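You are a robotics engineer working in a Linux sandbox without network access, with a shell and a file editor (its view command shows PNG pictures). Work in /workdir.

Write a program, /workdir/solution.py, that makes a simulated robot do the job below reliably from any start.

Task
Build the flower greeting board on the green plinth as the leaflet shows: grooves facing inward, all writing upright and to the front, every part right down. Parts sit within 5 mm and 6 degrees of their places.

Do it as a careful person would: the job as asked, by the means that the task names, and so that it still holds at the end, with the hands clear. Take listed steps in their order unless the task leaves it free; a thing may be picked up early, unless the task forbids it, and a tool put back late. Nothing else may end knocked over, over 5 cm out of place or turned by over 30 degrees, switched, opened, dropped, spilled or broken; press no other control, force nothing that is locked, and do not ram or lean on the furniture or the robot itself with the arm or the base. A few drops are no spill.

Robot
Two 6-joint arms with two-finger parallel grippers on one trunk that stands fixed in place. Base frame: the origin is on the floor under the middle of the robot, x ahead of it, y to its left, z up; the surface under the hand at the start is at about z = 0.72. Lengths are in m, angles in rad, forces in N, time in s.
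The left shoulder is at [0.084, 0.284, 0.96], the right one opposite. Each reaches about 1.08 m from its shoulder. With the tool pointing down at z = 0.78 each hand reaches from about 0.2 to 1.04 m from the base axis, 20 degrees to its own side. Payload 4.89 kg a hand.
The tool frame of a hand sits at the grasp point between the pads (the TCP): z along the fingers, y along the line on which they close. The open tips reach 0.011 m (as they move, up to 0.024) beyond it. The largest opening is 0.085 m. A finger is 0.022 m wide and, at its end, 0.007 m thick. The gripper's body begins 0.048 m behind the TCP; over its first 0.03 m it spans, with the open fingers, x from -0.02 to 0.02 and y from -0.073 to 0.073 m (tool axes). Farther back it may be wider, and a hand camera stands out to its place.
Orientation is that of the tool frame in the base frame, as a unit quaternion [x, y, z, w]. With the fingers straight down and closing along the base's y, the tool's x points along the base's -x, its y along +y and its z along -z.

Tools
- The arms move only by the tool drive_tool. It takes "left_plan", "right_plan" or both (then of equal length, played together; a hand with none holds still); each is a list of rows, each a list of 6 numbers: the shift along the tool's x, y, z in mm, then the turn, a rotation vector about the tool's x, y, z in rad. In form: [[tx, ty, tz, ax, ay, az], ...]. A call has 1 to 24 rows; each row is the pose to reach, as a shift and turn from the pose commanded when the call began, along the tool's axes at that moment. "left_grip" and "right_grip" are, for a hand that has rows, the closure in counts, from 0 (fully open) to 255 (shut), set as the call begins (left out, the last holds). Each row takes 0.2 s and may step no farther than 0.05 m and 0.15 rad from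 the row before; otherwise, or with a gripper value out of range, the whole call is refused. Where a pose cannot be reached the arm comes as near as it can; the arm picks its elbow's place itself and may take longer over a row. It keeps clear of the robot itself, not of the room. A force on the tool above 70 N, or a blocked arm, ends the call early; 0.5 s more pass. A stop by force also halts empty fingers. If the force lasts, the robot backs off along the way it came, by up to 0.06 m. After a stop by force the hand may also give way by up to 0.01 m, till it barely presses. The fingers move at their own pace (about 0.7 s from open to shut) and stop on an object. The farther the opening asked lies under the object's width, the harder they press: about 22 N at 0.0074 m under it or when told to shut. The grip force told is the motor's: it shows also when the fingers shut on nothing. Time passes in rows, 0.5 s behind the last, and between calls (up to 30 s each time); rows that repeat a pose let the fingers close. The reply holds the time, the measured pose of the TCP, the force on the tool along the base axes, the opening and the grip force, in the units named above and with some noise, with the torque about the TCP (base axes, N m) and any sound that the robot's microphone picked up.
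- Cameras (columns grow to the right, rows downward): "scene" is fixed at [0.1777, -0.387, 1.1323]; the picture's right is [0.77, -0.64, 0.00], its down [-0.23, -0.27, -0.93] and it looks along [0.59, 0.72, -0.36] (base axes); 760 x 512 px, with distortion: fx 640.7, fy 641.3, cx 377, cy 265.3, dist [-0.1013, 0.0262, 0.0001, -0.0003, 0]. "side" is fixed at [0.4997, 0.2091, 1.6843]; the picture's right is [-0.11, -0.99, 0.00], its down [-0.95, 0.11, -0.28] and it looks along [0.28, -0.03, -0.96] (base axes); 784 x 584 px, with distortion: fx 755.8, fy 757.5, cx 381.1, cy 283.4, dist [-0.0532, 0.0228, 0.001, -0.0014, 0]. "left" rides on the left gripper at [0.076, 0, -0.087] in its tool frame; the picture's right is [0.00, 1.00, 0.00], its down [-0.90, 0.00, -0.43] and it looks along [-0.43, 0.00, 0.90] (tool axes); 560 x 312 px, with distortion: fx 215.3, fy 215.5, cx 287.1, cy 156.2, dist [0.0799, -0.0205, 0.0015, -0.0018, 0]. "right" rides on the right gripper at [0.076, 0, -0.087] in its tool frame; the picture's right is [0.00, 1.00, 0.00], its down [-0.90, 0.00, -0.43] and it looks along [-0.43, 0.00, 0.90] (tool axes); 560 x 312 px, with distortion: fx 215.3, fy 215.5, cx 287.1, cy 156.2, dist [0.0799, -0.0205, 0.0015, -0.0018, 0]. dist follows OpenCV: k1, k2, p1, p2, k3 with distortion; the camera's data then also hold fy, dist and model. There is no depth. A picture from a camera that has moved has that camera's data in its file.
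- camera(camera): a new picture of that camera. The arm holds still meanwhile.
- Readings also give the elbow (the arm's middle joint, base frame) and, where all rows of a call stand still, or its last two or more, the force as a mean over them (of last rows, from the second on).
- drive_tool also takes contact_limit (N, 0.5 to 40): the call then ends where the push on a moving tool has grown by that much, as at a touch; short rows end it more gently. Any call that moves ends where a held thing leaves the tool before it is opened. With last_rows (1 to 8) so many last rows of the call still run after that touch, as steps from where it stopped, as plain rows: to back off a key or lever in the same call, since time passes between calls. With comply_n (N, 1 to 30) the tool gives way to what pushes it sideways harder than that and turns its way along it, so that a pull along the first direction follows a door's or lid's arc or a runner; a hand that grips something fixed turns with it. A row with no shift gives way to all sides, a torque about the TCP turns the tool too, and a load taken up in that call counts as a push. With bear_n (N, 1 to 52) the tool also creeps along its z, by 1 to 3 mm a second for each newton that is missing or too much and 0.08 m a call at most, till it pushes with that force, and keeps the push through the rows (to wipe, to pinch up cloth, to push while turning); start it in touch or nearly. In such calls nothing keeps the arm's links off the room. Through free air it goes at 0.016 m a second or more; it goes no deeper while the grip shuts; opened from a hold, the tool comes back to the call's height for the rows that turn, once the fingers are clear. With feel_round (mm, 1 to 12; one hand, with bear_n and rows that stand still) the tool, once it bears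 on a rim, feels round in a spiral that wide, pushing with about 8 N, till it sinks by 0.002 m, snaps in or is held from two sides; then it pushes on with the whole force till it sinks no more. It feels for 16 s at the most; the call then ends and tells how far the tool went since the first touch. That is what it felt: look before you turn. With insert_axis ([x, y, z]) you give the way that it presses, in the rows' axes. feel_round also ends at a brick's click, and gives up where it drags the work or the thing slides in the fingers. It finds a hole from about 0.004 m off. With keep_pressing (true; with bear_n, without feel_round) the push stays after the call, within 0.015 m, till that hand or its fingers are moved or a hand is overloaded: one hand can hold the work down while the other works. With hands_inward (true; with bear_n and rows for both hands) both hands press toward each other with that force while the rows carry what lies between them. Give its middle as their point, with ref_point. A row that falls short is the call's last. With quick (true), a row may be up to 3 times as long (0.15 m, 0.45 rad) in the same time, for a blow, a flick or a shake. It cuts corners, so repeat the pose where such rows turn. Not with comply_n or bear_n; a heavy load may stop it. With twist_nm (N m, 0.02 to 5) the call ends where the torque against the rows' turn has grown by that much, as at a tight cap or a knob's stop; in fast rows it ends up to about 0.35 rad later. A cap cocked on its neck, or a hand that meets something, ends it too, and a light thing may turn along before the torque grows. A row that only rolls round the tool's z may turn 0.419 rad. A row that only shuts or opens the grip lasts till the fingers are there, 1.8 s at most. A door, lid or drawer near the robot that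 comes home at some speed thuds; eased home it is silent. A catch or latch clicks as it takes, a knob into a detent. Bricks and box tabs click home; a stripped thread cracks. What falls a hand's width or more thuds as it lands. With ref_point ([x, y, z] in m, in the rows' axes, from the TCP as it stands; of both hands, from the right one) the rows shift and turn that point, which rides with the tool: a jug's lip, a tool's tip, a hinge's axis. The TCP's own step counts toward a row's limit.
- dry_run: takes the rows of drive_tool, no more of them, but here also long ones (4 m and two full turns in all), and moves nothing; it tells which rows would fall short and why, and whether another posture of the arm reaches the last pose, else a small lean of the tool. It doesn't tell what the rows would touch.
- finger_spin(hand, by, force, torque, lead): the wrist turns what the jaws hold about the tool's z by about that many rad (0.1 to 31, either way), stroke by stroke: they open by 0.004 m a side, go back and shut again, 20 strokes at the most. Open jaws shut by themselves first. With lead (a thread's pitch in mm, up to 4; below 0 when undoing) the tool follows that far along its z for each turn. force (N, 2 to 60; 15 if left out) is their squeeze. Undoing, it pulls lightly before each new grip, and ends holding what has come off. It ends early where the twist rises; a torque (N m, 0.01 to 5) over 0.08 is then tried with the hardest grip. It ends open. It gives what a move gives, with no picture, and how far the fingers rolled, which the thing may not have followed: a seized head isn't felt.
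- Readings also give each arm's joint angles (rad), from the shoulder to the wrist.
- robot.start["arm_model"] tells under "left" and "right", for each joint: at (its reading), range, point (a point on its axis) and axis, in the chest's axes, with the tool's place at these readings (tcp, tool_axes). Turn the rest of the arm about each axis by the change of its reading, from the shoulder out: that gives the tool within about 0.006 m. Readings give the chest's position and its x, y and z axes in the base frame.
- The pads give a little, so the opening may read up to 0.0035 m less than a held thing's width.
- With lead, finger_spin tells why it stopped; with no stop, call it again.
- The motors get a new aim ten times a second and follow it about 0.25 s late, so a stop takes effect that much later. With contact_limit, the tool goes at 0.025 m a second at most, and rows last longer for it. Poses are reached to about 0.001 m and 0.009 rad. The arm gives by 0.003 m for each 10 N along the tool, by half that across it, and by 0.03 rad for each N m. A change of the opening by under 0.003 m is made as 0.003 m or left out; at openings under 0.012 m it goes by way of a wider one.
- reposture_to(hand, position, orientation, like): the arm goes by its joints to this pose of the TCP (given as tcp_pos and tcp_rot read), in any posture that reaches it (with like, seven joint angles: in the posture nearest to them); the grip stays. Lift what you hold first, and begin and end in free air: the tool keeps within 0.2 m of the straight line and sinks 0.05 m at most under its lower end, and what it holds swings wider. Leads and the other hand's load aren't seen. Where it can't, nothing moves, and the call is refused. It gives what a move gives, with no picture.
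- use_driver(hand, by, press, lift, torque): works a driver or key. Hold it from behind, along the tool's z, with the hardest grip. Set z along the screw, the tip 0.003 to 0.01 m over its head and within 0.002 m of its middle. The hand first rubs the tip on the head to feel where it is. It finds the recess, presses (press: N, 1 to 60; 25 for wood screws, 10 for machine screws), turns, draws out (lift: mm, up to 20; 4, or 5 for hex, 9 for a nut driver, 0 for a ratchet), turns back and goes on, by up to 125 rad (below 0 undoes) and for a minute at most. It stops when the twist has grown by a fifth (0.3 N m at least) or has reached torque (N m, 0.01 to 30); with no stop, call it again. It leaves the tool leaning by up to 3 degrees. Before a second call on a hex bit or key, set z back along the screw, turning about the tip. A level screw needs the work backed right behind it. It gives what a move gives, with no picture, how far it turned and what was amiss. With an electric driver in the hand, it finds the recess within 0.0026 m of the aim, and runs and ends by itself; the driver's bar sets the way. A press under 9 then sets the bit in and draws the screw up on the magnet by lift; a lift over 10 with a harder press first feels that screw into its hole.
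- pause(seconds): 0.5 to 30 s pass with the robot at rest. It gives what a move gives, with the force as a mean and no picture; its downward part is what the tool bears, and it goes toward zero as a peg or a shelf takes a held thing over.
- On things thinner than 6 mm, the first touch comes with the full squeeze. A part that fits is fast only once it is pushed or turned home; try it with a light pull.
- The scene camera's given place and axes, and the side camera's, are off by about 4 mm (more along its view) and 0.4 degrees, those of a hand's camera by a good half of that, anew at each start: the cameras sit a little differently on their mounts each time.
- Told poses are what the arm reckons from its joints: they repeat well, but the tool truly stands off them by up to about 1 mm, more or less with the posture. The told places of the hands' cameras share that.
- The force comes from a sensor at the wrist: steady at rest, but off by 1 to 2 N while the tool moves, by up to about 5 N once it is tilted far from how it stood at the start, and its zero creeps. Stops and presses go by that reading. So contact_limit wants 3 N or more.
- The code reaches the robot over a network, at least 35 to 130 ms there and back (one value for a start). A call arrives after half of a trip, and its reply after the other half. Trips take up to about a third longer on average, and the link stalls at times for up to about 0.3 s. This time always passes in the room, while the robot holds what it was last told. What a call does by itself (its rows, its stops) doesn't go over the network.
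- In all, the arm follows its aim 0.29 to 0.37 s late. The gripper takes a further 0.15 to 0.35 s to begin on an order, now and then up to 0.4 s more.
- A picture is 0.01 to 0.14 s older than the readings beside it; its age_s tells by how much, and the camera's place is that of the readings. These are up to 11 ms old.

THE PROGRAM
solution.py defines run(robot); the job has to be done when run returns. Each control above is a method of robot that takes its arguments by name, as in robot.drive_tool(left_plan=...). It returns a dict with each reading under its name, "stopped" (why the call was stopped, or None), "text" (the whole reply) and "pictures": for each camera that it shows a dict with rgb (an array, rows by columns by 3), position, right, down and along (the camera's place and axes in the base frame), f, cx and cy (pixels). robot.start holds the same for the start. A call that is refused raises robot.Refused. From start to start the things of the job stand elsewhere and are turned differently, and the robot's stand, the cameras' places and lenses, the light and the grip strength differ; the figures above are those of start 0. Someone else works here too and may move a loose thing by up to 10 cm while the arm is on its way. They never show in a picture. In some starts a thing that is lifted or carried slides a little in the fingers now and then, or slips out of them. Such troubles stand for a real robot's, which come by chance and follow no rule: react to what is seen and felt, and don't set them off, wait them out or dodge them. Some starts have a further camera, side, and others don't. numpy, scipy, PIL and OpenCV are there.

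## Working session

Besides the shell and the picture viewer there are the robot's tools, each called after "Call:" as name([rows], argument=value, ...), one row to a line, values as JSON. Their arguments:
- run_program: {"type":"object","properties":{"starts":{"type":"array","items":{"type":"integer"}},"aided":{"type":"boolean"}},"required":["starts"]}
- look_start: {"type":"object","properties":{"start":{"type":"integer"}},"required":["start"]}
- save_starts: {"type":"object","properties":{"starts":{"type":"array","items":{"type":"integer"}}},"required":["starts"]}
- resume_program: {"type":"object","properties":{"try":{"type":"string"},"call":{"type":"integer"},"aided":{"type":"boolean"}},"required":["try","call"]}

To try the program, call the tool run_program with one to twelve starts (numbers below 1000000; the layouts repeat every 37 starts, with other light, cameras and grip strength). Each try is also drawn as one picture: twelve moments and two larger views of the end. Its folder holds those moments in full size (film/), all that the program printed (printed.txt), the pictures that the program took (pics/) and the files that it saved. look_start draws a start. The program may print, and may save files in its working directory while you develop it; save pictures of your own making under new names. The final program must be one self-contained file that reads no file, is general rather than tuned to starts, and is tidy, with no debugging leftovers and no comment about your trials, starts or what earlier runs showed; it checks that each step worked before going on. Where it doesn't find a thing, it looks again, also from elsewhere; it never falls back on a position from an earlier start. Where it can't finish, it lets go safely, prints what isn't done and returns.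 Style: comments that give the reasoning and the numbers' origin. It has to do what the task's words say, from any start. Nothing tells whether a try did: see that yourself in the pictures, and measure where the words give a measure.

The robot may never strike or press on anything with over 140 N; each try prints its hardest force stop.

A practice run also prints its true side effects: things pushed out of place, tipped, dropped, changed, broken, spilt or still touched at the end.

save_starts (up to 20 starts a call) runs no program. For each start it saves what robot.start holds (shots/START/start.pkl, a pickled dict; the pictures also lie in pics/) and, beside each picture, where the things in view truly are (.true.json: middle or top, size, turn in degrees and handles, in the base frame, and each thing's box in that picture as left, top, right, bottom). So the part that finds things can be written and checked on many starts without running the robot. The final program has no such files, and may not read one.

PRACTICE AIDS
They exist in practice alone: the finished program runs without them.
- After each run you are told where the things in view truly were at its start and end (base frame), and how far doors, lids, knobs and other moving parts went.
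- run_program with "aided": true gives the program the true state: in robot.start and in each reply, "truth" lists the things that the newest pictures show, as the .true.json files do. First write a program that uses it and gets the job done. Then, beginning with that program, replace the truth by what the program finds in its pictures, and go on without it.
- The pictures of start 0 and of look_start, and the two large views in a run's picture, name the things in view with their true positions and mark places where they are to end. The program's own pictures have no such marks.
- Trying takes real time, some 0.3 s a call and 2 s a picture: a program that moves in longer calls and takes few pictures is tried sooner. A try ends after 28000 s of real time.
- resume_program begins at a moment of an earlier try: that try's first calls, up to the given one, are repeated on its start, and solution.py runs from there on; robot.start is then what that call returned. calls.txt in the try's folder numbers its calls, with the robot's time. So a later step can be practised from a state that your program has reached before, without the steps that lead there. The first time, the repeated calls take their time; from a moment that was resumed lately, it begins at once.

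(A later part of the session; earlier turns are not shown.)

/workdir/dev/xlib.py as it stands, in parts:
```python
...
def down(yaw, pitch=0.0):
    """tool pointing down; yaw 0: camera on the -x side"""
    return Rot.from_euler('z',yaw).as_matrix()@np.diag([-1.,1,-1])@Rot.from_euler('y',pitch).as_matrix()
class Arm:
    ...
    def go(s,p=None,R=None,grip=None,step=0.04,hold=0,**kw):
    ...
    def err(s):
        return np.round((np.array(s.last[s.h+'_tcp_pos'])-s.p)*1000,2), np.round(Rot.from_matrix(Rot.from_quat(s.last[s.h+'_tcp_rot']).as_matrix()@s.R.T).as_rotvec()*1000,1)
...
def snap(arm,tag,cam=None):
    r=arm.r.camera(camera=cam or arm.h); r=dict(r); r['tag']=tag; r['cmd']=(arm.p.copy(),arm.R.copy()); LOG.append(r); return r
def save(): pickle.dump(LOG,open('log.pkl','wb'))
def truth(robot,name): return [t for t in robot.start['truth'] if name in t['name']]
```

Call:
run_program(starts=[0], aided=true)

```text
start 0: the program ran to its end; ended at 34 s after 32 calls; force stops 0; side effects: none; picture: runs/003_start0/film.png
truly, at the start (base frame, m): green plinth middle [0.76, 0.22, 0.734], turned -86.0 degrees; red lettered panel middle [0.618, 0.405, 0.759], turned -90.0 degrees; blue lettered panel middle [0.682, 0.405, 0.759], turned -90.0 degrees; gold grooved post middle [0.735, -0.015, 0.812], turned -180.0 degrees; yellow posy middle [0.802, 0.005, 0.748], turned -14.0 degrees; gold grooved post middle [0.735, -0.095, 0.812], turned -180.0 degrees; yellow posy middle [0.868, -0.002, 0.748], turned -126.0 degrees; pink flower crown middle [0.65, 0.127, 0.751], turned 86.0 degrees; white name card middle [0.62, -0.055, 0.745], turned -90.0 degrees; narrow pink petal cup middle [0.695, -0.192, 0.749], turned -90.0 degrees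; sleeve with two leaves middle [0.695, -0.275, 0.747], turned -90.0 degrees; stem with a brass nut middle [0.777, -0.192, 0.772], turned -90.0 degrees; wide red petal cup middle [0.777, -0.28, 0.747], turned -90.0 degrees; pale green calyx middle [0.695, -0.362, 0.738], turned -90.0 degrees; cream light bud middle [0.777, -0.36, 0.752], turned -90.0 degrees; white battery with a red end middle [0.62, -0.445, 0.733], turned -90.0 degrees
truly, at the end (base frame, m): green plinth middle [0.796, 0.314, 0.734], turned -87.0 degrees; red lettered panel middle [0.618, 0.405, 0.759], turned -90.0 degrees; blue lettered panel middle [0.682, 0.405, 0.759], turned -90.0 degrees; gold grooved post middle [0.735, -0.015, 0.812], turned -180.0 degrees; yellow posy middle [0.802, 0.005, 0.748], turned -14.0 degrees; gold grooved post middle [0.735, -0.095, 0.812], turned -180.0 degrees; yellow posy middle [0.868, -0.002, 0.748], turned -126.0 degrees; pink flower crown middle [0.65, 0.127, 0.751], turned 86.0 degrees; white name card middle [0.62, -0.055, 0.745], turned -90.0 degrees; white battery with a red end middle [0.62, -0.445, 0.733], turned -90.0 degrees; white battery with a red end middle [0.62, -0.535, 0.733], turned -90.0 degrees; pale green calyx middle [0.695, -0.362, 0.738], turned -90.0 degrees; sleeve with two leaves middle [0.695, -0.275, 0.747], turned -90.0 degrees; narrow pink petal cup middle [0.695, -0.192, 0.749], turned -90.0 degrees; round lamp base middle [0.75, -0.49, 0.745], turned -90.0 degrees; cream light bud middle [0.777, -0.36, 0.752], turned -90.0 degrees
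by 0.213 m and 0.0 rad; no clear posture reaches the last pose from here)', 'truth': [{'name': 'green plinth', 'centre': [0.796, 0.314, 0.734], 'size': [0.25, 0.1, 0.028], 'yaw': -87.0, 'tilt': 0, 'foot_top_z': [0.72, 0.748]}, {'name': 'red lettered panel', 'centre': [0.618, 0.405, 0.759], 'size': [0.192, 0.005, 0.066], 'yaw': -90.0, 'tilt': 0, 'foot_top_z': [0.726, 0.792]}, {'name': 'blue lettered panel', 'centre': [0.682, 0.405, 0.759], 'size': [0.192, 0.005, 0.066], 'yaw': -90.0, 'tilt': 0, 'foot_top_z': [0.726, 0.792]}, {'name': 'gold grooved post', 'centre': [0.735, -0.015, 0.812], 'size': [0.018, 0.018, 0.173], 'yaw': -180.0, 'tilt': 0, 'foot_top_z': [0.726, 0.899]}, {'name': 'yellow posy', 'centre': [0.802, 0.005, 0.748], 'size': [0.036, 0.034, 0.056], 'yaw': -14.0, 'tilt': 0, 'foot_top_z': [0.72, 0.776]}, {'name': 'gold grooved post', 'centre': [0.735, -0.095, 0.812], 'size': [0.018, 0.018, 0.173], 'yaw': -180.0, 'tilt': 0, 'foot_top_z': [0.726, 0.899]}, {'name': 'yellow posy', 'centre': [0.868, -0.002, 0.748], 'size': [0.036, 0.034, 0.056], 'yaw': -126.0, 'tilt': 0, 'foot_top_z': [0.72, 0.776]}, {'name': 'pink flower crown', 'centre': [0.65, 0.127, 0.751], 'size': [0.236, 0.032, 0.062], 'yaw': 86.0, 'tilt': 0, 'foot_top_z': [0.72, 0.782]}, {'name': 'white name card', 'centre': [0.62, -0.055, 0.745], 'size': [0.064, 0.003, 0.04], 'yaw': -90.0, 'tilt': 0, 'foot_top_z': [0.725, 0.765]}, {'name': 'white battery with a red end', 'centre': [0.62, -0.445, 0.733], 'size': [0.05, 0.014, 0.014], 'yaw': -90.0, 'tilt': 0, 'foot_top_z': [0.726, 0.74]}, {'name': 'white battery with a red end', 'centre': [0.62, -0.535, 0.733], 'size': [0.05, 0.014, 0.014], 'yaw': -90.0, 'tilt': 0, 'foot_top_z': [0.726, 0.74]}, {'name': 'pale green calyx', 'centre': [0.695, -0.362, 0.738], 'size':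 [0.044, 0.046, 0.015], 'yaw': -90.0, 'tilt': 0, 'foot_top_z': [0.73, 0.745]}, {'name': 'sleeve with two leaves', 'centre': [0.695, -0.275, 0.747], 'size': [0.082, 0.024, 0.034], 'yaw': -90.0, 'tilt': 0, 'foot_top_z': [0.73, 0.764]}, {'name': 'narrow pink petal cup', 'centre': [0.695, -0.192, 0.749], 'size': [0.036, 0.036, 0.038], 'yaw': -90.0, 'tilt': 0, 'foot_top_z': [0.73, 0.768]}, {'name': 'round lamp base', 'centre': [0.75, -0.49, 0.745], 'size': [0.124, 0.124, 0.05], 'yaw': -90.0, 'tilt': 0, 'foot_top_z': [0.72, 0.77]}, {'name': 'cream light bud', 'centre': [0.777, -0.36, 0.752], 'size': [0.018, 0.018, 0.044], 'yaw': -90.0, 'tilt': 0, 'foot_top_z': [0.73, 0.774]}], 'pictures': {}}
```

```bash
cd /workdir; ls runs/003_start0 runs/003_start0/pics; cut -c1-420 runs/003_start0/printed.txt | tail -n +2 | head -80; cat runs/003_start0/calls.txt | cut -c1-200 | head -12
```

```text
runs/003_start0:
calls.txt
film
film.png
log.pkl
pics
printed.txt
solution.py

runs/003_start0/pics:
000_left.json
000_left.png
000_right.json
000_right.png
000_scene.json
000_scene.png
000_side.json
000_side.png
004_left.json
004_left.png
006_left.json
006_left.png
008_left.json
008_left.png
011_left.json
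011_left.png
013_left.json
013_left.png
015_left.json
015_left.png
018_left.json
018_left.png
021_left.json
021_left.png
023_left.json
023_left.png
027_left.json
027_left.png
032_left.json
032_left.png
035_left.json
035_left.png
036_scene.json
036_scene.png
time_s: 2.6
left_tcp_pos: [0.5017, 0.363, 1.0067]
left_tcp_rot: [0.0, 1.0, 0.0, 0.0]
left_force: [0.1, -0.1, 0.2]
left_torque: [0.01, 0.0, 0.0]
left_finger_gap: 0.0851
left_finger_force: 0.1
left_joint angles: [-0.178, -0.103, 0.0, 2.023, 1.918, 1.571, -0.178]
left_elbow: [0.0181, 0.4049, 1.383]
right_tcp_pos: [0.4996, -0.4504, 1.05]
right_tcp_rot: [0.0, 1.0, 0.002, 0.0]
right_force: [-0.1, 0.1, 0.1]
right_torque: [-0.03, 0.01, 0.01]
right_finger_gap: 0.0851
right_finger_force: 0.0
right_joint angles: [-0.38, -0.147, 0.0, 1.944, 1.798, 1.567, -0.38]
right_elbow: [0.005, -0.39, 1.3799]
right joints allow a turn about the tool's z of: [3.316, -2.618]
chest position: [-0.0003, 0.0001, 0.9599]
chest axes: [[1.0, -0.0001, 0.0001], [0.0001, 1.0, 0.0], [-0.0001, 0.0, 1.0]]
['stopped', 'text', 'time_s', 'left_tcp_pos', 'left_tcp_rot', 'left_force', 'left_torque', 'left_finger_gap', 'left_finger_force', 'left_joint angles', 'left_elbow', 'right_tcp_pos', 'right_tcp_rot', 'right_force', 'right_torque', 'right_finger_gap', 'right_finger_force', 'right_joint angles', 'right_elbow', "right joints allow a turn about the tool's z of", 'chest position', 'chest axes', 'truth', 'pictures'] []
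(array([-0.2,  1.5,  0.6]), array([0., 0., 0.]))
taken
(array([-0.5,  0.5,  0.7]), array([0., 2., 0.]))
(array([-0.5,  0.9,  0.4]), array([0., 2., 0.]))
(array([ 0. , -0.6,  0.4]), array([0., 0., 0.]))
(array([-0.1,  0.6,  0.7]), array([0., 0., 0.]))
(array([0.1, 0.2, 0.2]), array([2., 0., 2.]))
(array([ 0.1, -0.4,  0.1]), array([0., 0., 0.]))
(array([ 0. , -0.1,  0.1]), array([2., 2., 0.]))
(array([0.6, 0.3, 0. ]), array([0., 0., 0.]))
(array([ 0.6, -0.2,  0.3]), array([0., 2., 0.]))
(array([ 0.5, -0.2,  0.1]), array([0., 0., 0.]))
(array([-0.6, -0.3,  0.2]), array([ 1.4, -3. ,  2.4]))
{'stopped': None, 'text': 'left hand would fall short: row 2 (row 2: joint 2 at its end (1 is at the shoulder); short by 0.213 m and 0.0 rad; no clear posture reaches the last pose from here)', 'left hand would fall short': 'row 2 (row 2: joint 2 at its end (1 is at the shoulder); short by 0.213 m and 0.0 rad; no clear posture reaches the last pose from here)', 'truth': [{'name': 'green plinth', 'centre': [0.796, 0.3
1 2.6 s drive_tool
2 5.8 s drive_tool
3 5.8 s camera
4 7.2 s drive_tool
5 7.2 s camera
6 8.7 s drive_tool
7 8.7 s camera
8 10.9 s drive_tool
9 11.0 s camera
10 13.2 s drive_tool
11 13.3 s camera
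12 14.6 s drive_tool
```

```bash
cd /workdir; cat > dev/mont.py <<'E'
import sys,cv2,numpy as np,pickle
def mont(ims,cols,out,sc=1):
    ims=[cv2.resize(i,None,fx=sc,fy=sc,interpolation=cv2.INTER_CUBIC) if sc!=1 else i for i in ims]
    h=max(i.shape[0] for i in ims); w=max(i.shape[1] for i in ims)
    ims=[cv2.copyMakeBorder(i,0,h-i.shape[0],0,w-i.shape[1],0) for i in ims]
    while len(ims)%cols: ims.append(ims[0]*0)
    cv2.imwrite(out,np.vstack([np.hstack(ims[i:i+cols]) for i in range(0,len(ims),cols)]))
if __name__=='__main__':
    cols=int(sys.argv[1]); sc=float(sys.argv[2])
    ims=[]
    for f in sys.argv[3:]:
        i=cv2.imread(f); cv2.putText(i,f.split('/')[-1][:-4],(3,12),0,0.45,(0,255,255),1); ims.append(i)
    mont(ims,cols,'/workdir/v.png',sc)
E
python3 dev/mont.py 3 1 runs/003_start0/pics/0{04,06,08,11,13,15,18,21,23,27,32,35}_left.png; python3 - <<'E'
import pickle
L=pickle.load(open('/workdir/runs/003_start0/log.pkl','rb'))
print(L[0].keys()); print({k:v for k,v in L[0]['pictures']['left'].items() if k!='rgb'})
for l in L: print(l['tag'],[ (t['centre']) for t in l['truth'] if 'plinth' in t['name']])
E
```

```text
dict_keys(['stopped', 'text', 'taken', 'truth', 'pictures', 'tag', 'cmd'])
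{'position': array([0.6835, 0.2222, 1.0882]), 'right': array([-6.0e-04,  1.0e+00, -2.5e-03]), 'down': array([0.9029, 0.0016, 0.4299]), 'along': array([ 0.4299, -0.002 , -0.9029]), 'f': 215.3, 'cx': 287.1, 'cy': 156.2, 'fy': 215.5, 'dist': array([ 0.0799, -0.0205,  0.0015, -0.0018,  0.    ]), 'model': 'radial', 'age_s': 0.024}
high [[0.76, 0.22, 0.734]]
pl [[0.76, 0.22, 0.734]]
pl [[0.76, 0.22, 0.734]]
pl [[0.796, 0.314, 0.734]]
pl [[0.796, 0.314, 0.734]]
pl [[0.796, 0.314, 0.734]]
crown [[0.796, 0.314, 0.734]]
post [[0.796, 0.314, 0.734]]
post [[0.796, 0.314, 0.734]]
card [[0.796, 0.314, 0.734]]
rack [[0.796, 0.314, 0.734]]
tilt [[0.796, 0.314, 0.734]]
scene [[0.796, 0.314, 0.734]]
```

View /workdir/v.png

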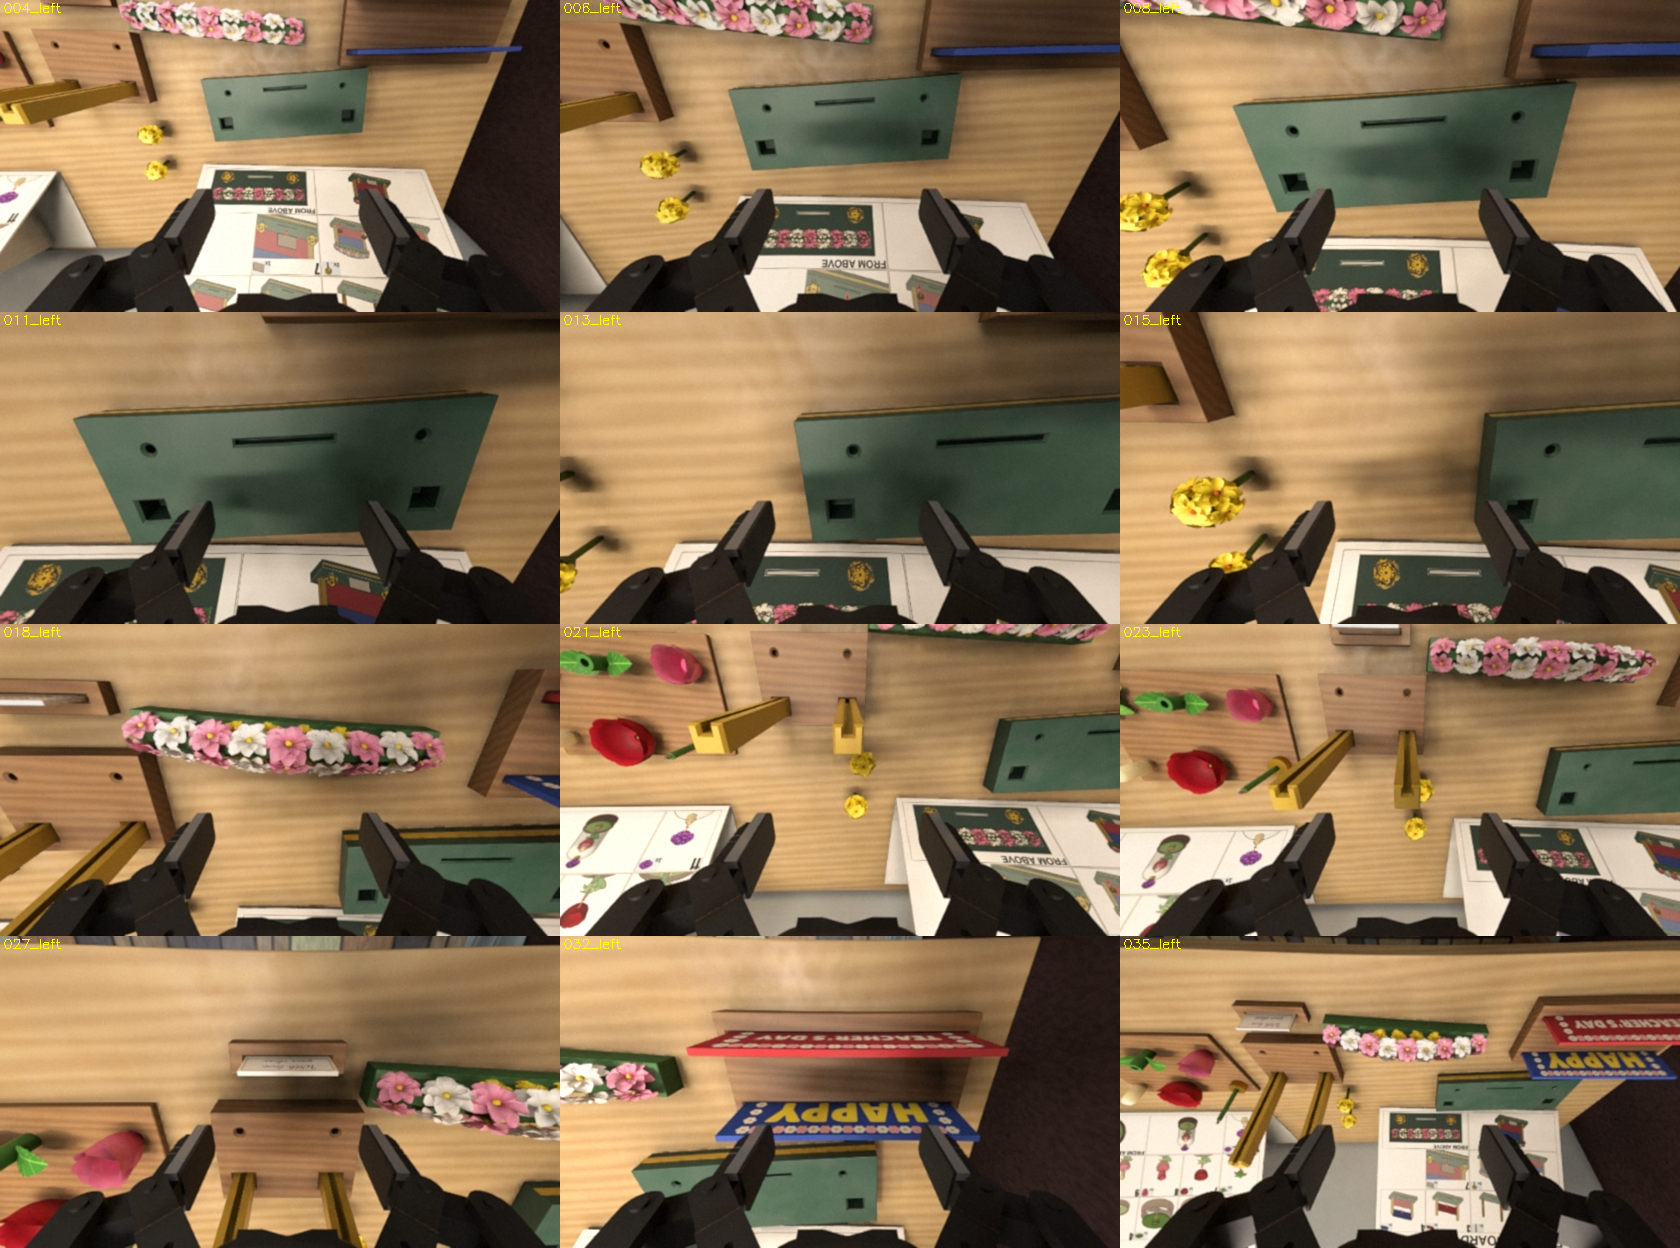

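```bash
cd /workdir; cat > dev/cam.py <<'E'
import numpy as np, cv2, pickle, json
def project(pic,P):
    P=np.asarray(P,float); d=P-pic['position']
    x=d@pic['right'];y=d@pic['down'];z=d@pic['along']
    x=x/z;y=y/z; k1,k2,p1,p2,k3=pic['dist']; r=x*x+y*y; f=1+k1*r+k2*r*r+k3*r**3
    return np.stack([pic['f']*(x*f+2*p1*x*y+p2*(r+2*x*x))+pic['cx'],pic['fy']*(y*f+p1*(r+2*y*y)+2*p2*x*y)+pic['cy']],-1)
def rect(pic,o,ex,ey,xr,yr,res):
    xs=np.arange(xr[0],xr[1],res); ys=np.arange(yr[1],yr[0],-res)
    X,Y=np.meshgrid(xs,ys); P=np.array(o)+X[...,None]*np.array(ex)+Y[...,None]*np.array(ey)
    uv=project(pic,P).astype(np.float32)
    return cv2.remap(pic['rgb'][...,::-1].copy(),uv[...,0],uv[...,1],cv2.INTER_CUBIC)
def grid(im,xr,yr,res,step=0.01):
    im=im.copy()
    for x in np.arange(np.ceil(xr[0]/step-1e-6),xr[1]/step):
        c=int(round((x*step-xr[0])/res)); cv2.line(im,(c,0),(c,8),(0,255,255),1); cv2.putText(im,'%d'%round(x*step*1000),(c-10,20),0,0.35,(0,255,255),1)
    for y in np.arange(np.ceil(yr[0]/step-1e-6),yr[1]/step):
        c=int(round((yr[1]-y*step)/res)); cv2.line(im,(0,c),(8,c),(0,255,255),1); cv2.putText(im,'%d'%round(y*step*1000),(10,c+4),0,0.35,(0,255,255),1)
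    return im
def loadpic(path):
    p=json.load(open(path[:-4]+'.json')); 
    for k in ['position','right','down','along','dist']: p[k]=np.array(p[k],float)
    p['rgb']=cv2.imread(path)[...,::-1].copy(); return p
E
python3 - <<'E'
import sys; sys.path.insert(0,'/workdir/dev')
from cam import *
p=loadpic('/workdir/runs/003_start0/pics/011_left.png')
a=np.radians(-87); ex=[np.cos(a),np.sin(a),0]; ey=[-np.sin(a),np.cos(a),0]
xr=(-.135,.135); yr=(-.06,.06); res=0.0002
im=rect(p,[0.796,0.314,0.748],ex,ey,xr,yr,res)
im=(255*(im/255.)**0.6).astype(np.uint8)
a=grid(im,xr,yr,res)
p=loadpic('/workdir/runs/003_start0/pics/021_left.png')
b=cv2.resize(p['rgb'][50:160,110:335,::-1],None,fx=6,fy=6,interpolation=cv2.INTER_CUBIC)
cv2.imwrite('/workdir/v.png',np.vstack([a[:,:1350],b[:,:1350]]))
E
```

```text
(no output)
```

View /workdir/v.png

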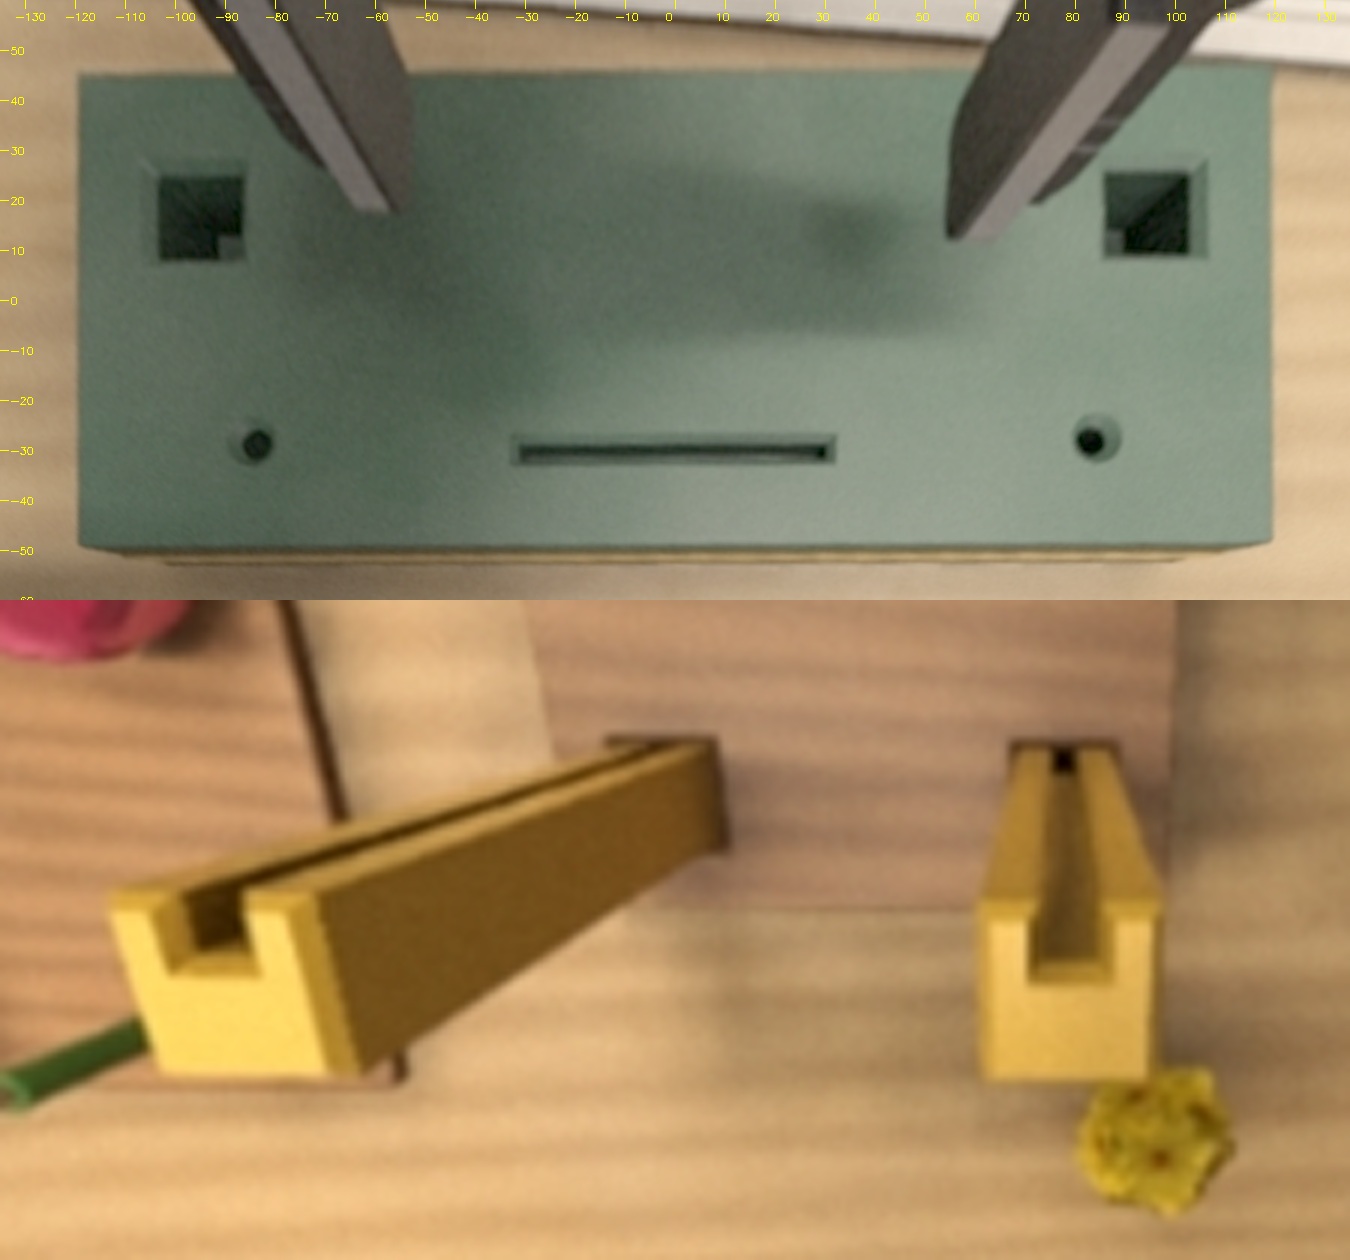

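```bash
cd /workdir; cat >> dev/xlib.py <<'E'
CAM=np.array([0.076,0,-0.087])
def lookpose(target,yaw,pitch,dist,off=0.0):
    R=down(yaw,pitch); al=Rot.from_euler('y',off).apply([-0.43,0,0.903])
    return np.array(target)-R@al*dist-R@CAM,R
def rd(a): 
    l=a.last; h=a.h
    return 'p',l[h+'_tcp_pos'],'f',l[h+'_force'],'t',l[h+'_torque'],'gap',l[h+'_finger_gap'],l[h+'_finger_force'],'T',l['time_s']
E
cat dev/xlib.py > solution.py; cat >> solution.py <<'E'
def run(robot):
    L=Arm(robot,'left'); R=Arm(robot,'right')
    R.go([0.5,-0.45,1.05])
    c=np.array(truth(robot,'plinth')[0]['centre']); c[2]=0.748
    def sn(a,tag,cam=None):
        a.go(hold=1); r=snap(a,tag,cam); r['read']={k:v for k,v in a.last.items() if k not in('truth','pictures')}; return r
    for yaw,pitch,d in [(0,0,.36),(1.2,0.2,.33),(0.6,0.3,.3),(-0.6,0.3,.3),(-1.4,0.3,.33),(0,0.4,.28),(0,-0.4,.33),(0,0.3,.2)]:
        r=sn(L,'x') if False else None
        p,Q=lookpose(c,yaw,pitch,d); L.go(p,Q); r=sn(L,'plinth'); print(np.round(p,3),L.err())
        c=np.array([t for t in r['truth'] if 'plinth' in t['name']][0]['centre']); c[2]=0.748
    # the left gripper, seen by the right camera
    L.go([0.5,0.12,1.0],down(0))
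    p,Q=lookpose([0.5,0.12,1.08],np.pi/2,-1.1,0.3); R.go(p,Q); print(R.err()); sn(R,'grip')
    L.go(R=down(np.pi/2)); sn(R,'grip')
    L.go(grip=255,hold=4); sn(R,'grip'); sn(L,'shut'); print(rd(L))
    for g in (220,200,160,120,80,40):
        L.go(grip=g,hold=4); sn(L,'fingers'); print(g,rd(L))
    # crown
    L.go([0.65,0.127,0.9],down(np.radians(86)),grip=60)
    L.go([0.65,0.127,0.8]); r=sn(L,'crown'); print([t for t in r['truth'] if 'crown' in t['name']])
    L.go([0.65,0.127,0.745],contact_limit=6); print(rd(L)); sn(L,'crown')
    L.go(grip=255,hold=5); print(rd(L)); sn(L,'crown')
    L.go([0.65,0.127,0.9]); print(rd(L)); sn(L,'crownheld')
    L.go([0.5,0.12,1.08],down(np.pi/2)); print(rd(L)); sn(R,'crownheld')
    L.go(R=down(0)); sn(R,'crownheld')
    L.go([0.5,0.05,1.12],Rot.from_euler('x',-0.9).as_matrix()@down(0)); r=sn(R,'crownheld'); print([t for t in r['truth'] if 'crown' in t['name']])
    L.go([0.5,0.12,1.08],down(0))
    L.go([0.5,0.05,1.08],down(np.pi/2+1.4)); L.go(R=down(np.pi-0.15));  sn(R,'crownheld')
    save()
E
```

```text
(no output)
```

Call:
run_program(starts=[0], aided=true)

```text
start 0: the program ran to its end; ended at 102 s after 82 calls; force stops 0; side effects: fb crown is still touched; picture: runs/004_start0/film.png
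truly, at the start (base frame, m): green plinth middle [0.76, 0.22, 0.734], turned -86.0 degrees; red lettered panel middle [0.618, 0.405, 0.759], turned -90.0 degrees; blue lettered panel middle [0.682, 0.405, 0.759], turned -90.0 degrees; gold grooved post middle [0.735, -0.015, 0.812], turned -180.0 degrees; yellow posy middle [0.802, 0.005, 0.748], turned -14.0 degrees; gold grooved post middle [0.735, -0.095, 0.812], turned -180.0 degrees; yellow posy middle [0.868, -0.002, 0.748], turned -126.0 degrees; pink flower crown middle [0.65, 0.127, 0.751], turned 86.0 degrees; white name card middle [0.62, -0.055, 0.745], turned -90.0 degrees; narrow pink petal cup middle [0.695, -0.192, 0.749], turned -90.0 degrees; sleeve with two leaves middle [0.695, -0.275, 0.747], turned -90.0 degrees; stem with a brass nut middle [0.777, -0.192, 0.772], turned -90.0 degrees; wide red petal cup middle [0.777, -0.28, 0.747], turned -90.0 degrees; pale green calyx middle [0.695, -0.362, 0.738], turned -90.0 degrees; cream light bud middle [0.777, -0.36, 0.752], turned -90.0 degrees; white battery with a red end middle [0.62, -0.445, 0.733], turned -90.0 degrees
truly, at the end (base frame, m): green plinth middle [0.76, 0.22, 0.734], turned -86.0 degrees; red lettered panel middle [0.618, 0.405, 0.759], turned -90.0 degrees; blue lettered panel middle [0.682, 0.405, 0.759], turned -90.0 degrees; gold grooved post middle [0.735, -0.015, 0.812], turned -180.0 degrees; yellow posy middle [0.802, 0.005, 0.748], turned -14.0 degrees; gold grooved post middle [0.735, -0.095, 0.812], turned -180.0 degrees; yellow posy middle [0.868, -0.002, 0.748], turned -126.0 degrees; pink flower crown middle [0.501, 0.06, 1.086], turned 150.0 degrees; white name card middle [0.62, -0.055, 0.745], turned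 -90.0 degrees; narrow pink petal cup middle [0.695, -0.192, 0.749], turned -90.0 degrees
[0.681 0.22  0.986] (array([ 0.  , -0.1 ,  0.42]), array([0., 0., 0.]))
[0.752 0.199 0.968] (array([0.31, 0.23, 0.22]), array([ 1. , -0.7, -5. ]))
[0.763 0.222 0.939] (array([-0.56,  0.5 ,  0.35]), array([-0.9, -2. ,  1.6]))
[0.763 0.218 0.939] (array([ 0.24, -0.1 ,  0.35]), array([-1.2,  2.8,  2.9]))
[0.76  0.221 0.969] (array([-0.1 ,  0.  ,  0.56]), array([-1.1,  4.7,  6.1]))
[0.784 0.22  0.918] (array([0.01, 0.1 , 0.46]), array([-2. ,  2.6,  0.4]))
[0.617 0.22  0.917] (array([-0.04, -0.4 ,  0.13]), array([-1.2,  3.2, -4.3]))
[0.778 0.22  0.84 ] (array([ 0.09, -0.1 ,  0.03]), array([-1.7,  3. ,  2.3]))
(array([ 0.  , -0.57,  0.42]), array([-1.7, -0. ,  0. ]))
('p', [0.4999, 0.1202, 1.0002], 'f', [0.0, -0.3, 0.2], 't', [0.03, 0.01, -0.01], 'gap', 0.0, 17.5, 'T', 47.3)
220 ('p', [0.4999, 0.1202, 1.0002], 'f', [-0.1, 0.0, 0.1], 't', [-0.03, 0.0, -0.01], 'gap', 0.0121, 0.0, 'T', 50.6)
200 ('p', [0.4999, 0.1202, 1.0002], 'f', [0.2, 0.2, 0.3], 't', [-0.06, 0.04, -0.01], 'gap', 0.018, 0.1, 'T', 53.9)
160 ('p', [0.4999, 0.1202, 1.0002], 'f', [0.1, -0.1, 0.2], 't', [0.0, 0.03, 0.0], 'gap', 0.0319, 0.0, 'T', 57.1)
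120 ('p', [0.4999, 0.1202, 1.0002], 'f', [-0.1, -0.1, 0.1], 't', [-0.01, -0.01, -0.01], 'gap', 0.0451, 0.0, 'T', 60.6)
80 ('p', [0.4999, 0.1202, 1.0002], 'f', [0.0, 0.0, 0.2], 't', [-0.01, 0.0, -0.01], 'gap', 0.0581, 0.0, 'T', 63.9)
40 ('p', [0.4999, 0.1202, 1.0002], 'f', [0.0, 0.1, 0.1], 't', [-0.02, 0.01, -0.01], 'gap', 0.0719, 0.1, 'T', 67.1)
[{'name': 'pink flower crown', 'centre': [0.65, 0.127, 0.751], 'size': [0.236, 0.032, 0.062], 'yaw': 86.0, 'tilt': 0, 'foot_top_z': [0.72, 0.782]}]
('p', [0.6499, 0.1269, 0.7454], 'f', [-0.2, 0.2, 0.2], 't', [-0.04, -0.04, -0.01], 'gap', 0.0651, 0.1, 'T', 74.3)
('p', [0.6499, 0.1269, 0.7454], 'f', [-0.1, 0.2, 0.4], 't', [-0.03, -0.01, -0.01], 'gap', 0.0319, 22.1, 'T', 78.0)
('p', [0.6497, 0.1271, 0.9003], 'f', [0.1, -0.1, -0.5], 't', [0.02, 0.04, 0.0], 'gap', 0.0319, 21.4, 'T', 80.7)
('p', [0.4998, 0.1208, 1.0798], 'f', [0.3, 0.4, -0.2], 't', [-0.07, 0.05, -0.02], 'gap', 0.0319, 22.2, 'T', 83.9)
[{'name': 'pink flower crown', 'centre': [0.5, 0.054, 1.124], 'size': [0.236, 0.032, 0.062], 'yaw': 0.0, 'tilt': 52, 'foot_top_z': [1.092, 1.156]}]
```

```bash
cd /workdir; python3 - <<'E'
import sys; sys.path.insert(0,'dev')
from mont import *
L=pickle.load(open('runs/004_start0/log.pkl','rb'))
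print([(i,l['tag']) for i,l in enumerate(L)])
def im(i): return list(L[i]['pictures'].values())[0]['rgb'][...,::-1].copy()
mont([im(i) for i in [1,4,8,9,10,11,18,20,22,23,24,25]],3,'v.png')
E
```

```text
[(0, 'plinth'), (1, 'plinth'), (2, 'plinth'), (3, 'plinth'), (4, 'plinth'), (5, 'plinth'), (6, 'plinth'), (7, 'plinth'), (8, 'grip'), (9, 'grip'), (10, 'grip'), (11, 'shut'), (12, 'fingers'), (13, 'fingers'), (14, 'fingers'), (15, 'fingers'), (16, 'fingers'), (17, 'fingers'), (18, 'crown'), (19, 'crown'), (20, 'crown'), (21, 'crownheld'), (22, 'crownheld'), (23, 'crownheld'), (24, 'crownheld'), (25, 'crownheld')]
```

View /workdir/v.png

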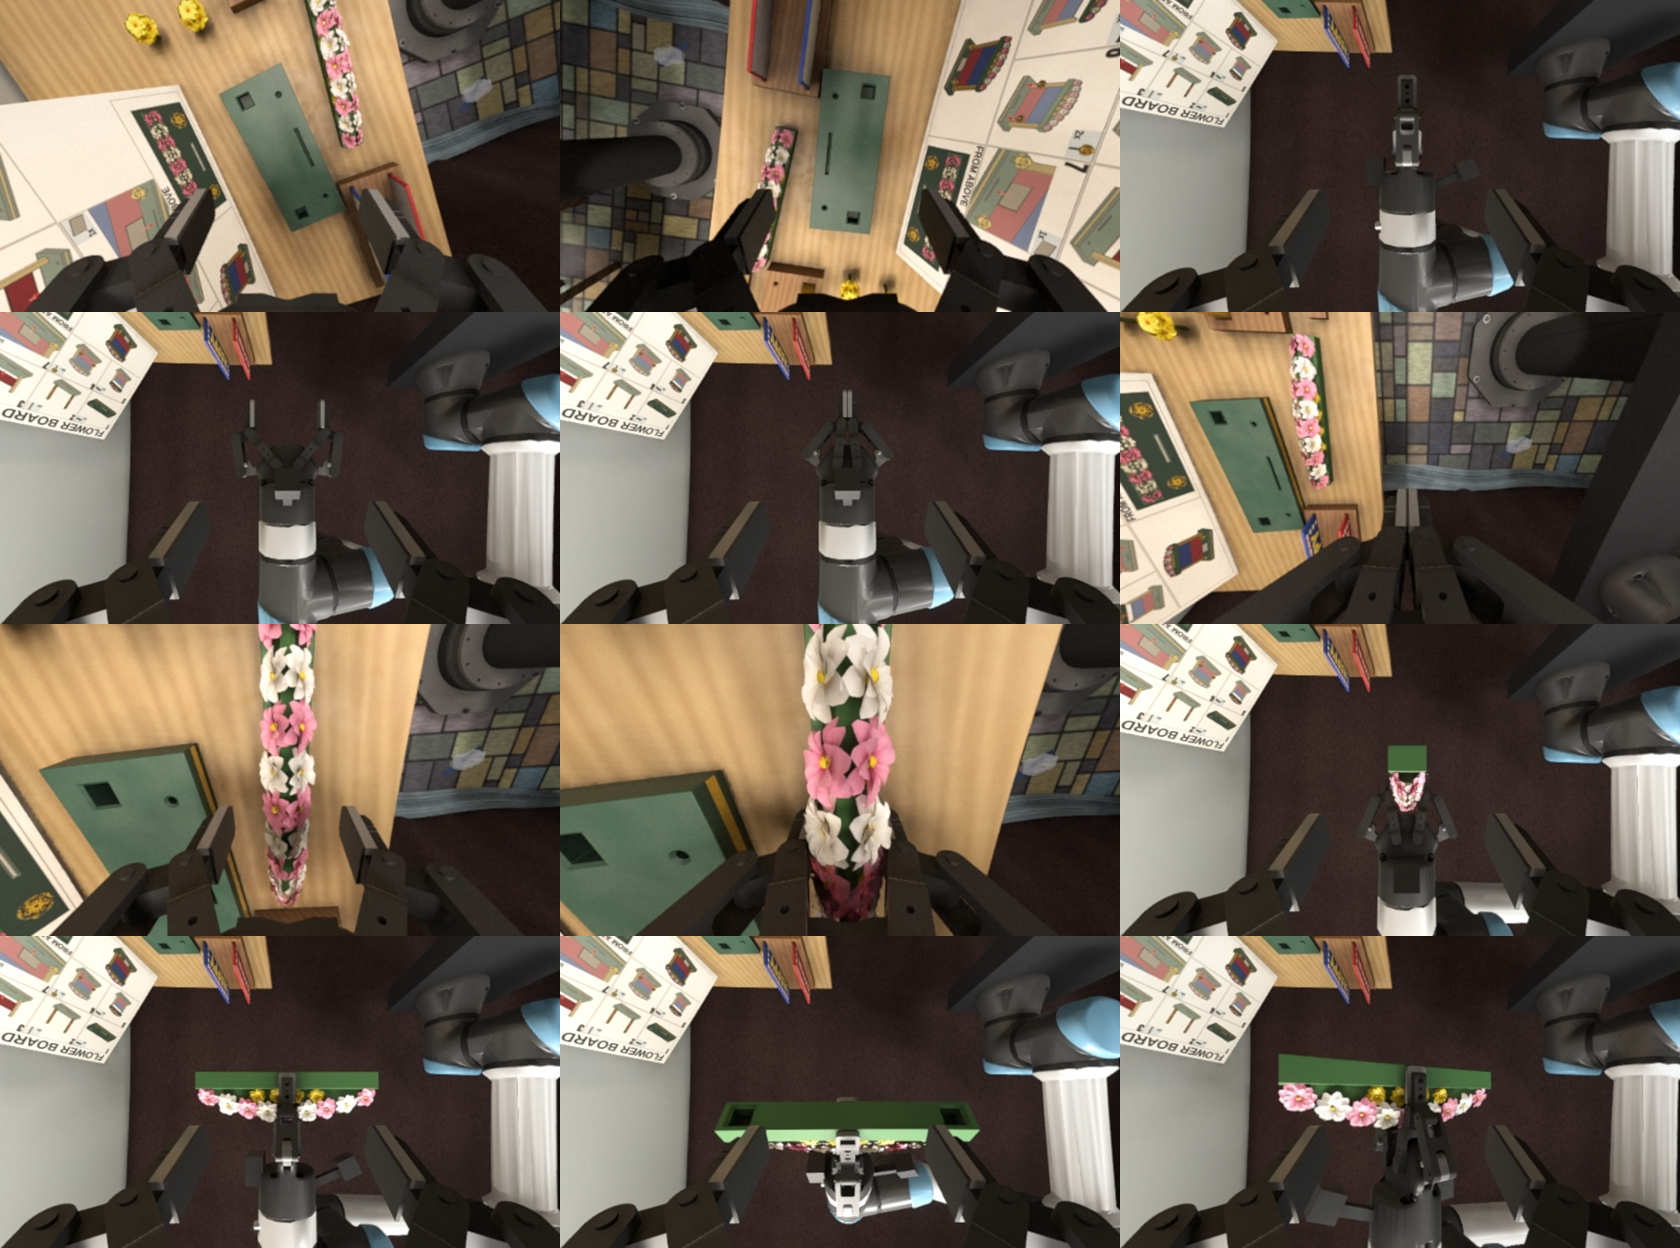

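```bash
cd /workdir; python3 - <<'E'
import sys; sys.path.insert(0,'dev')
from mont import *
from cam import *
from scipy.spatial.transform import Rotation as Rot
L=pickle.load(open('runs/004_start0/log.pkl','rb'))
outs=[]
for i,ax in [(8,0),(9,1),(10,1)]:
    p=L[i]['pictures']['right']; r=L[i]['read']; o=np.array(r['left_tcp_pos']); R=Rot.from_quat(r['left_tcp_rot']).as_matrix()
    xr=(-.11,.11); yr=(-.03,.26); res=0.0004
    im=rect(p,o,R[:,ax],-R[:,2],xr,yr,res); im=(255*np.clip(im/255.*2,0,1)**0.6).astype(np.uint8)
    outs.append(grid(im,xr,yr,res,0.02))
a=np.hstack(outs)
i=24;p=L[i]['pictures']['right']; r=L[i]['read']; o=np.array(r['left_tcp_pos']); R=Rot.from_quat(r['left_tcp_rot']).as_matrix()
xr=(-.132,.132); yr=(-.025,.025); res=0.00016
im=rect(p,o+R[:,2]*0.0254,R[:,0],R[:,1],xr,yr,res); im=(255*np.clip(im/255.*1.5,0,1)**0.6).astype(np.uint8); b=grid(im,xr,yr,res)
i=23;p=L[i]['pictures']['right']; r=L[i]['read']; o=np.array(r['left_tcp_pos']); R=Rot.from_quat(r['left_tcp_rot']).as_matrix()
yr=(-.005,.07)
im=rect(p,o+R[:,2]*0.0254-R[:,1]*0.016,R[:,0],-R[:,2],xr,yr,res); c=grid(im,xr,yr,res)
w=min(a.shape[1],b.shape[1])
cv2.imwrite('v.png',np.vstack([a[:,:w],b[:,:w],c[:,:w]]))
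E
```

```text
(no output)
```

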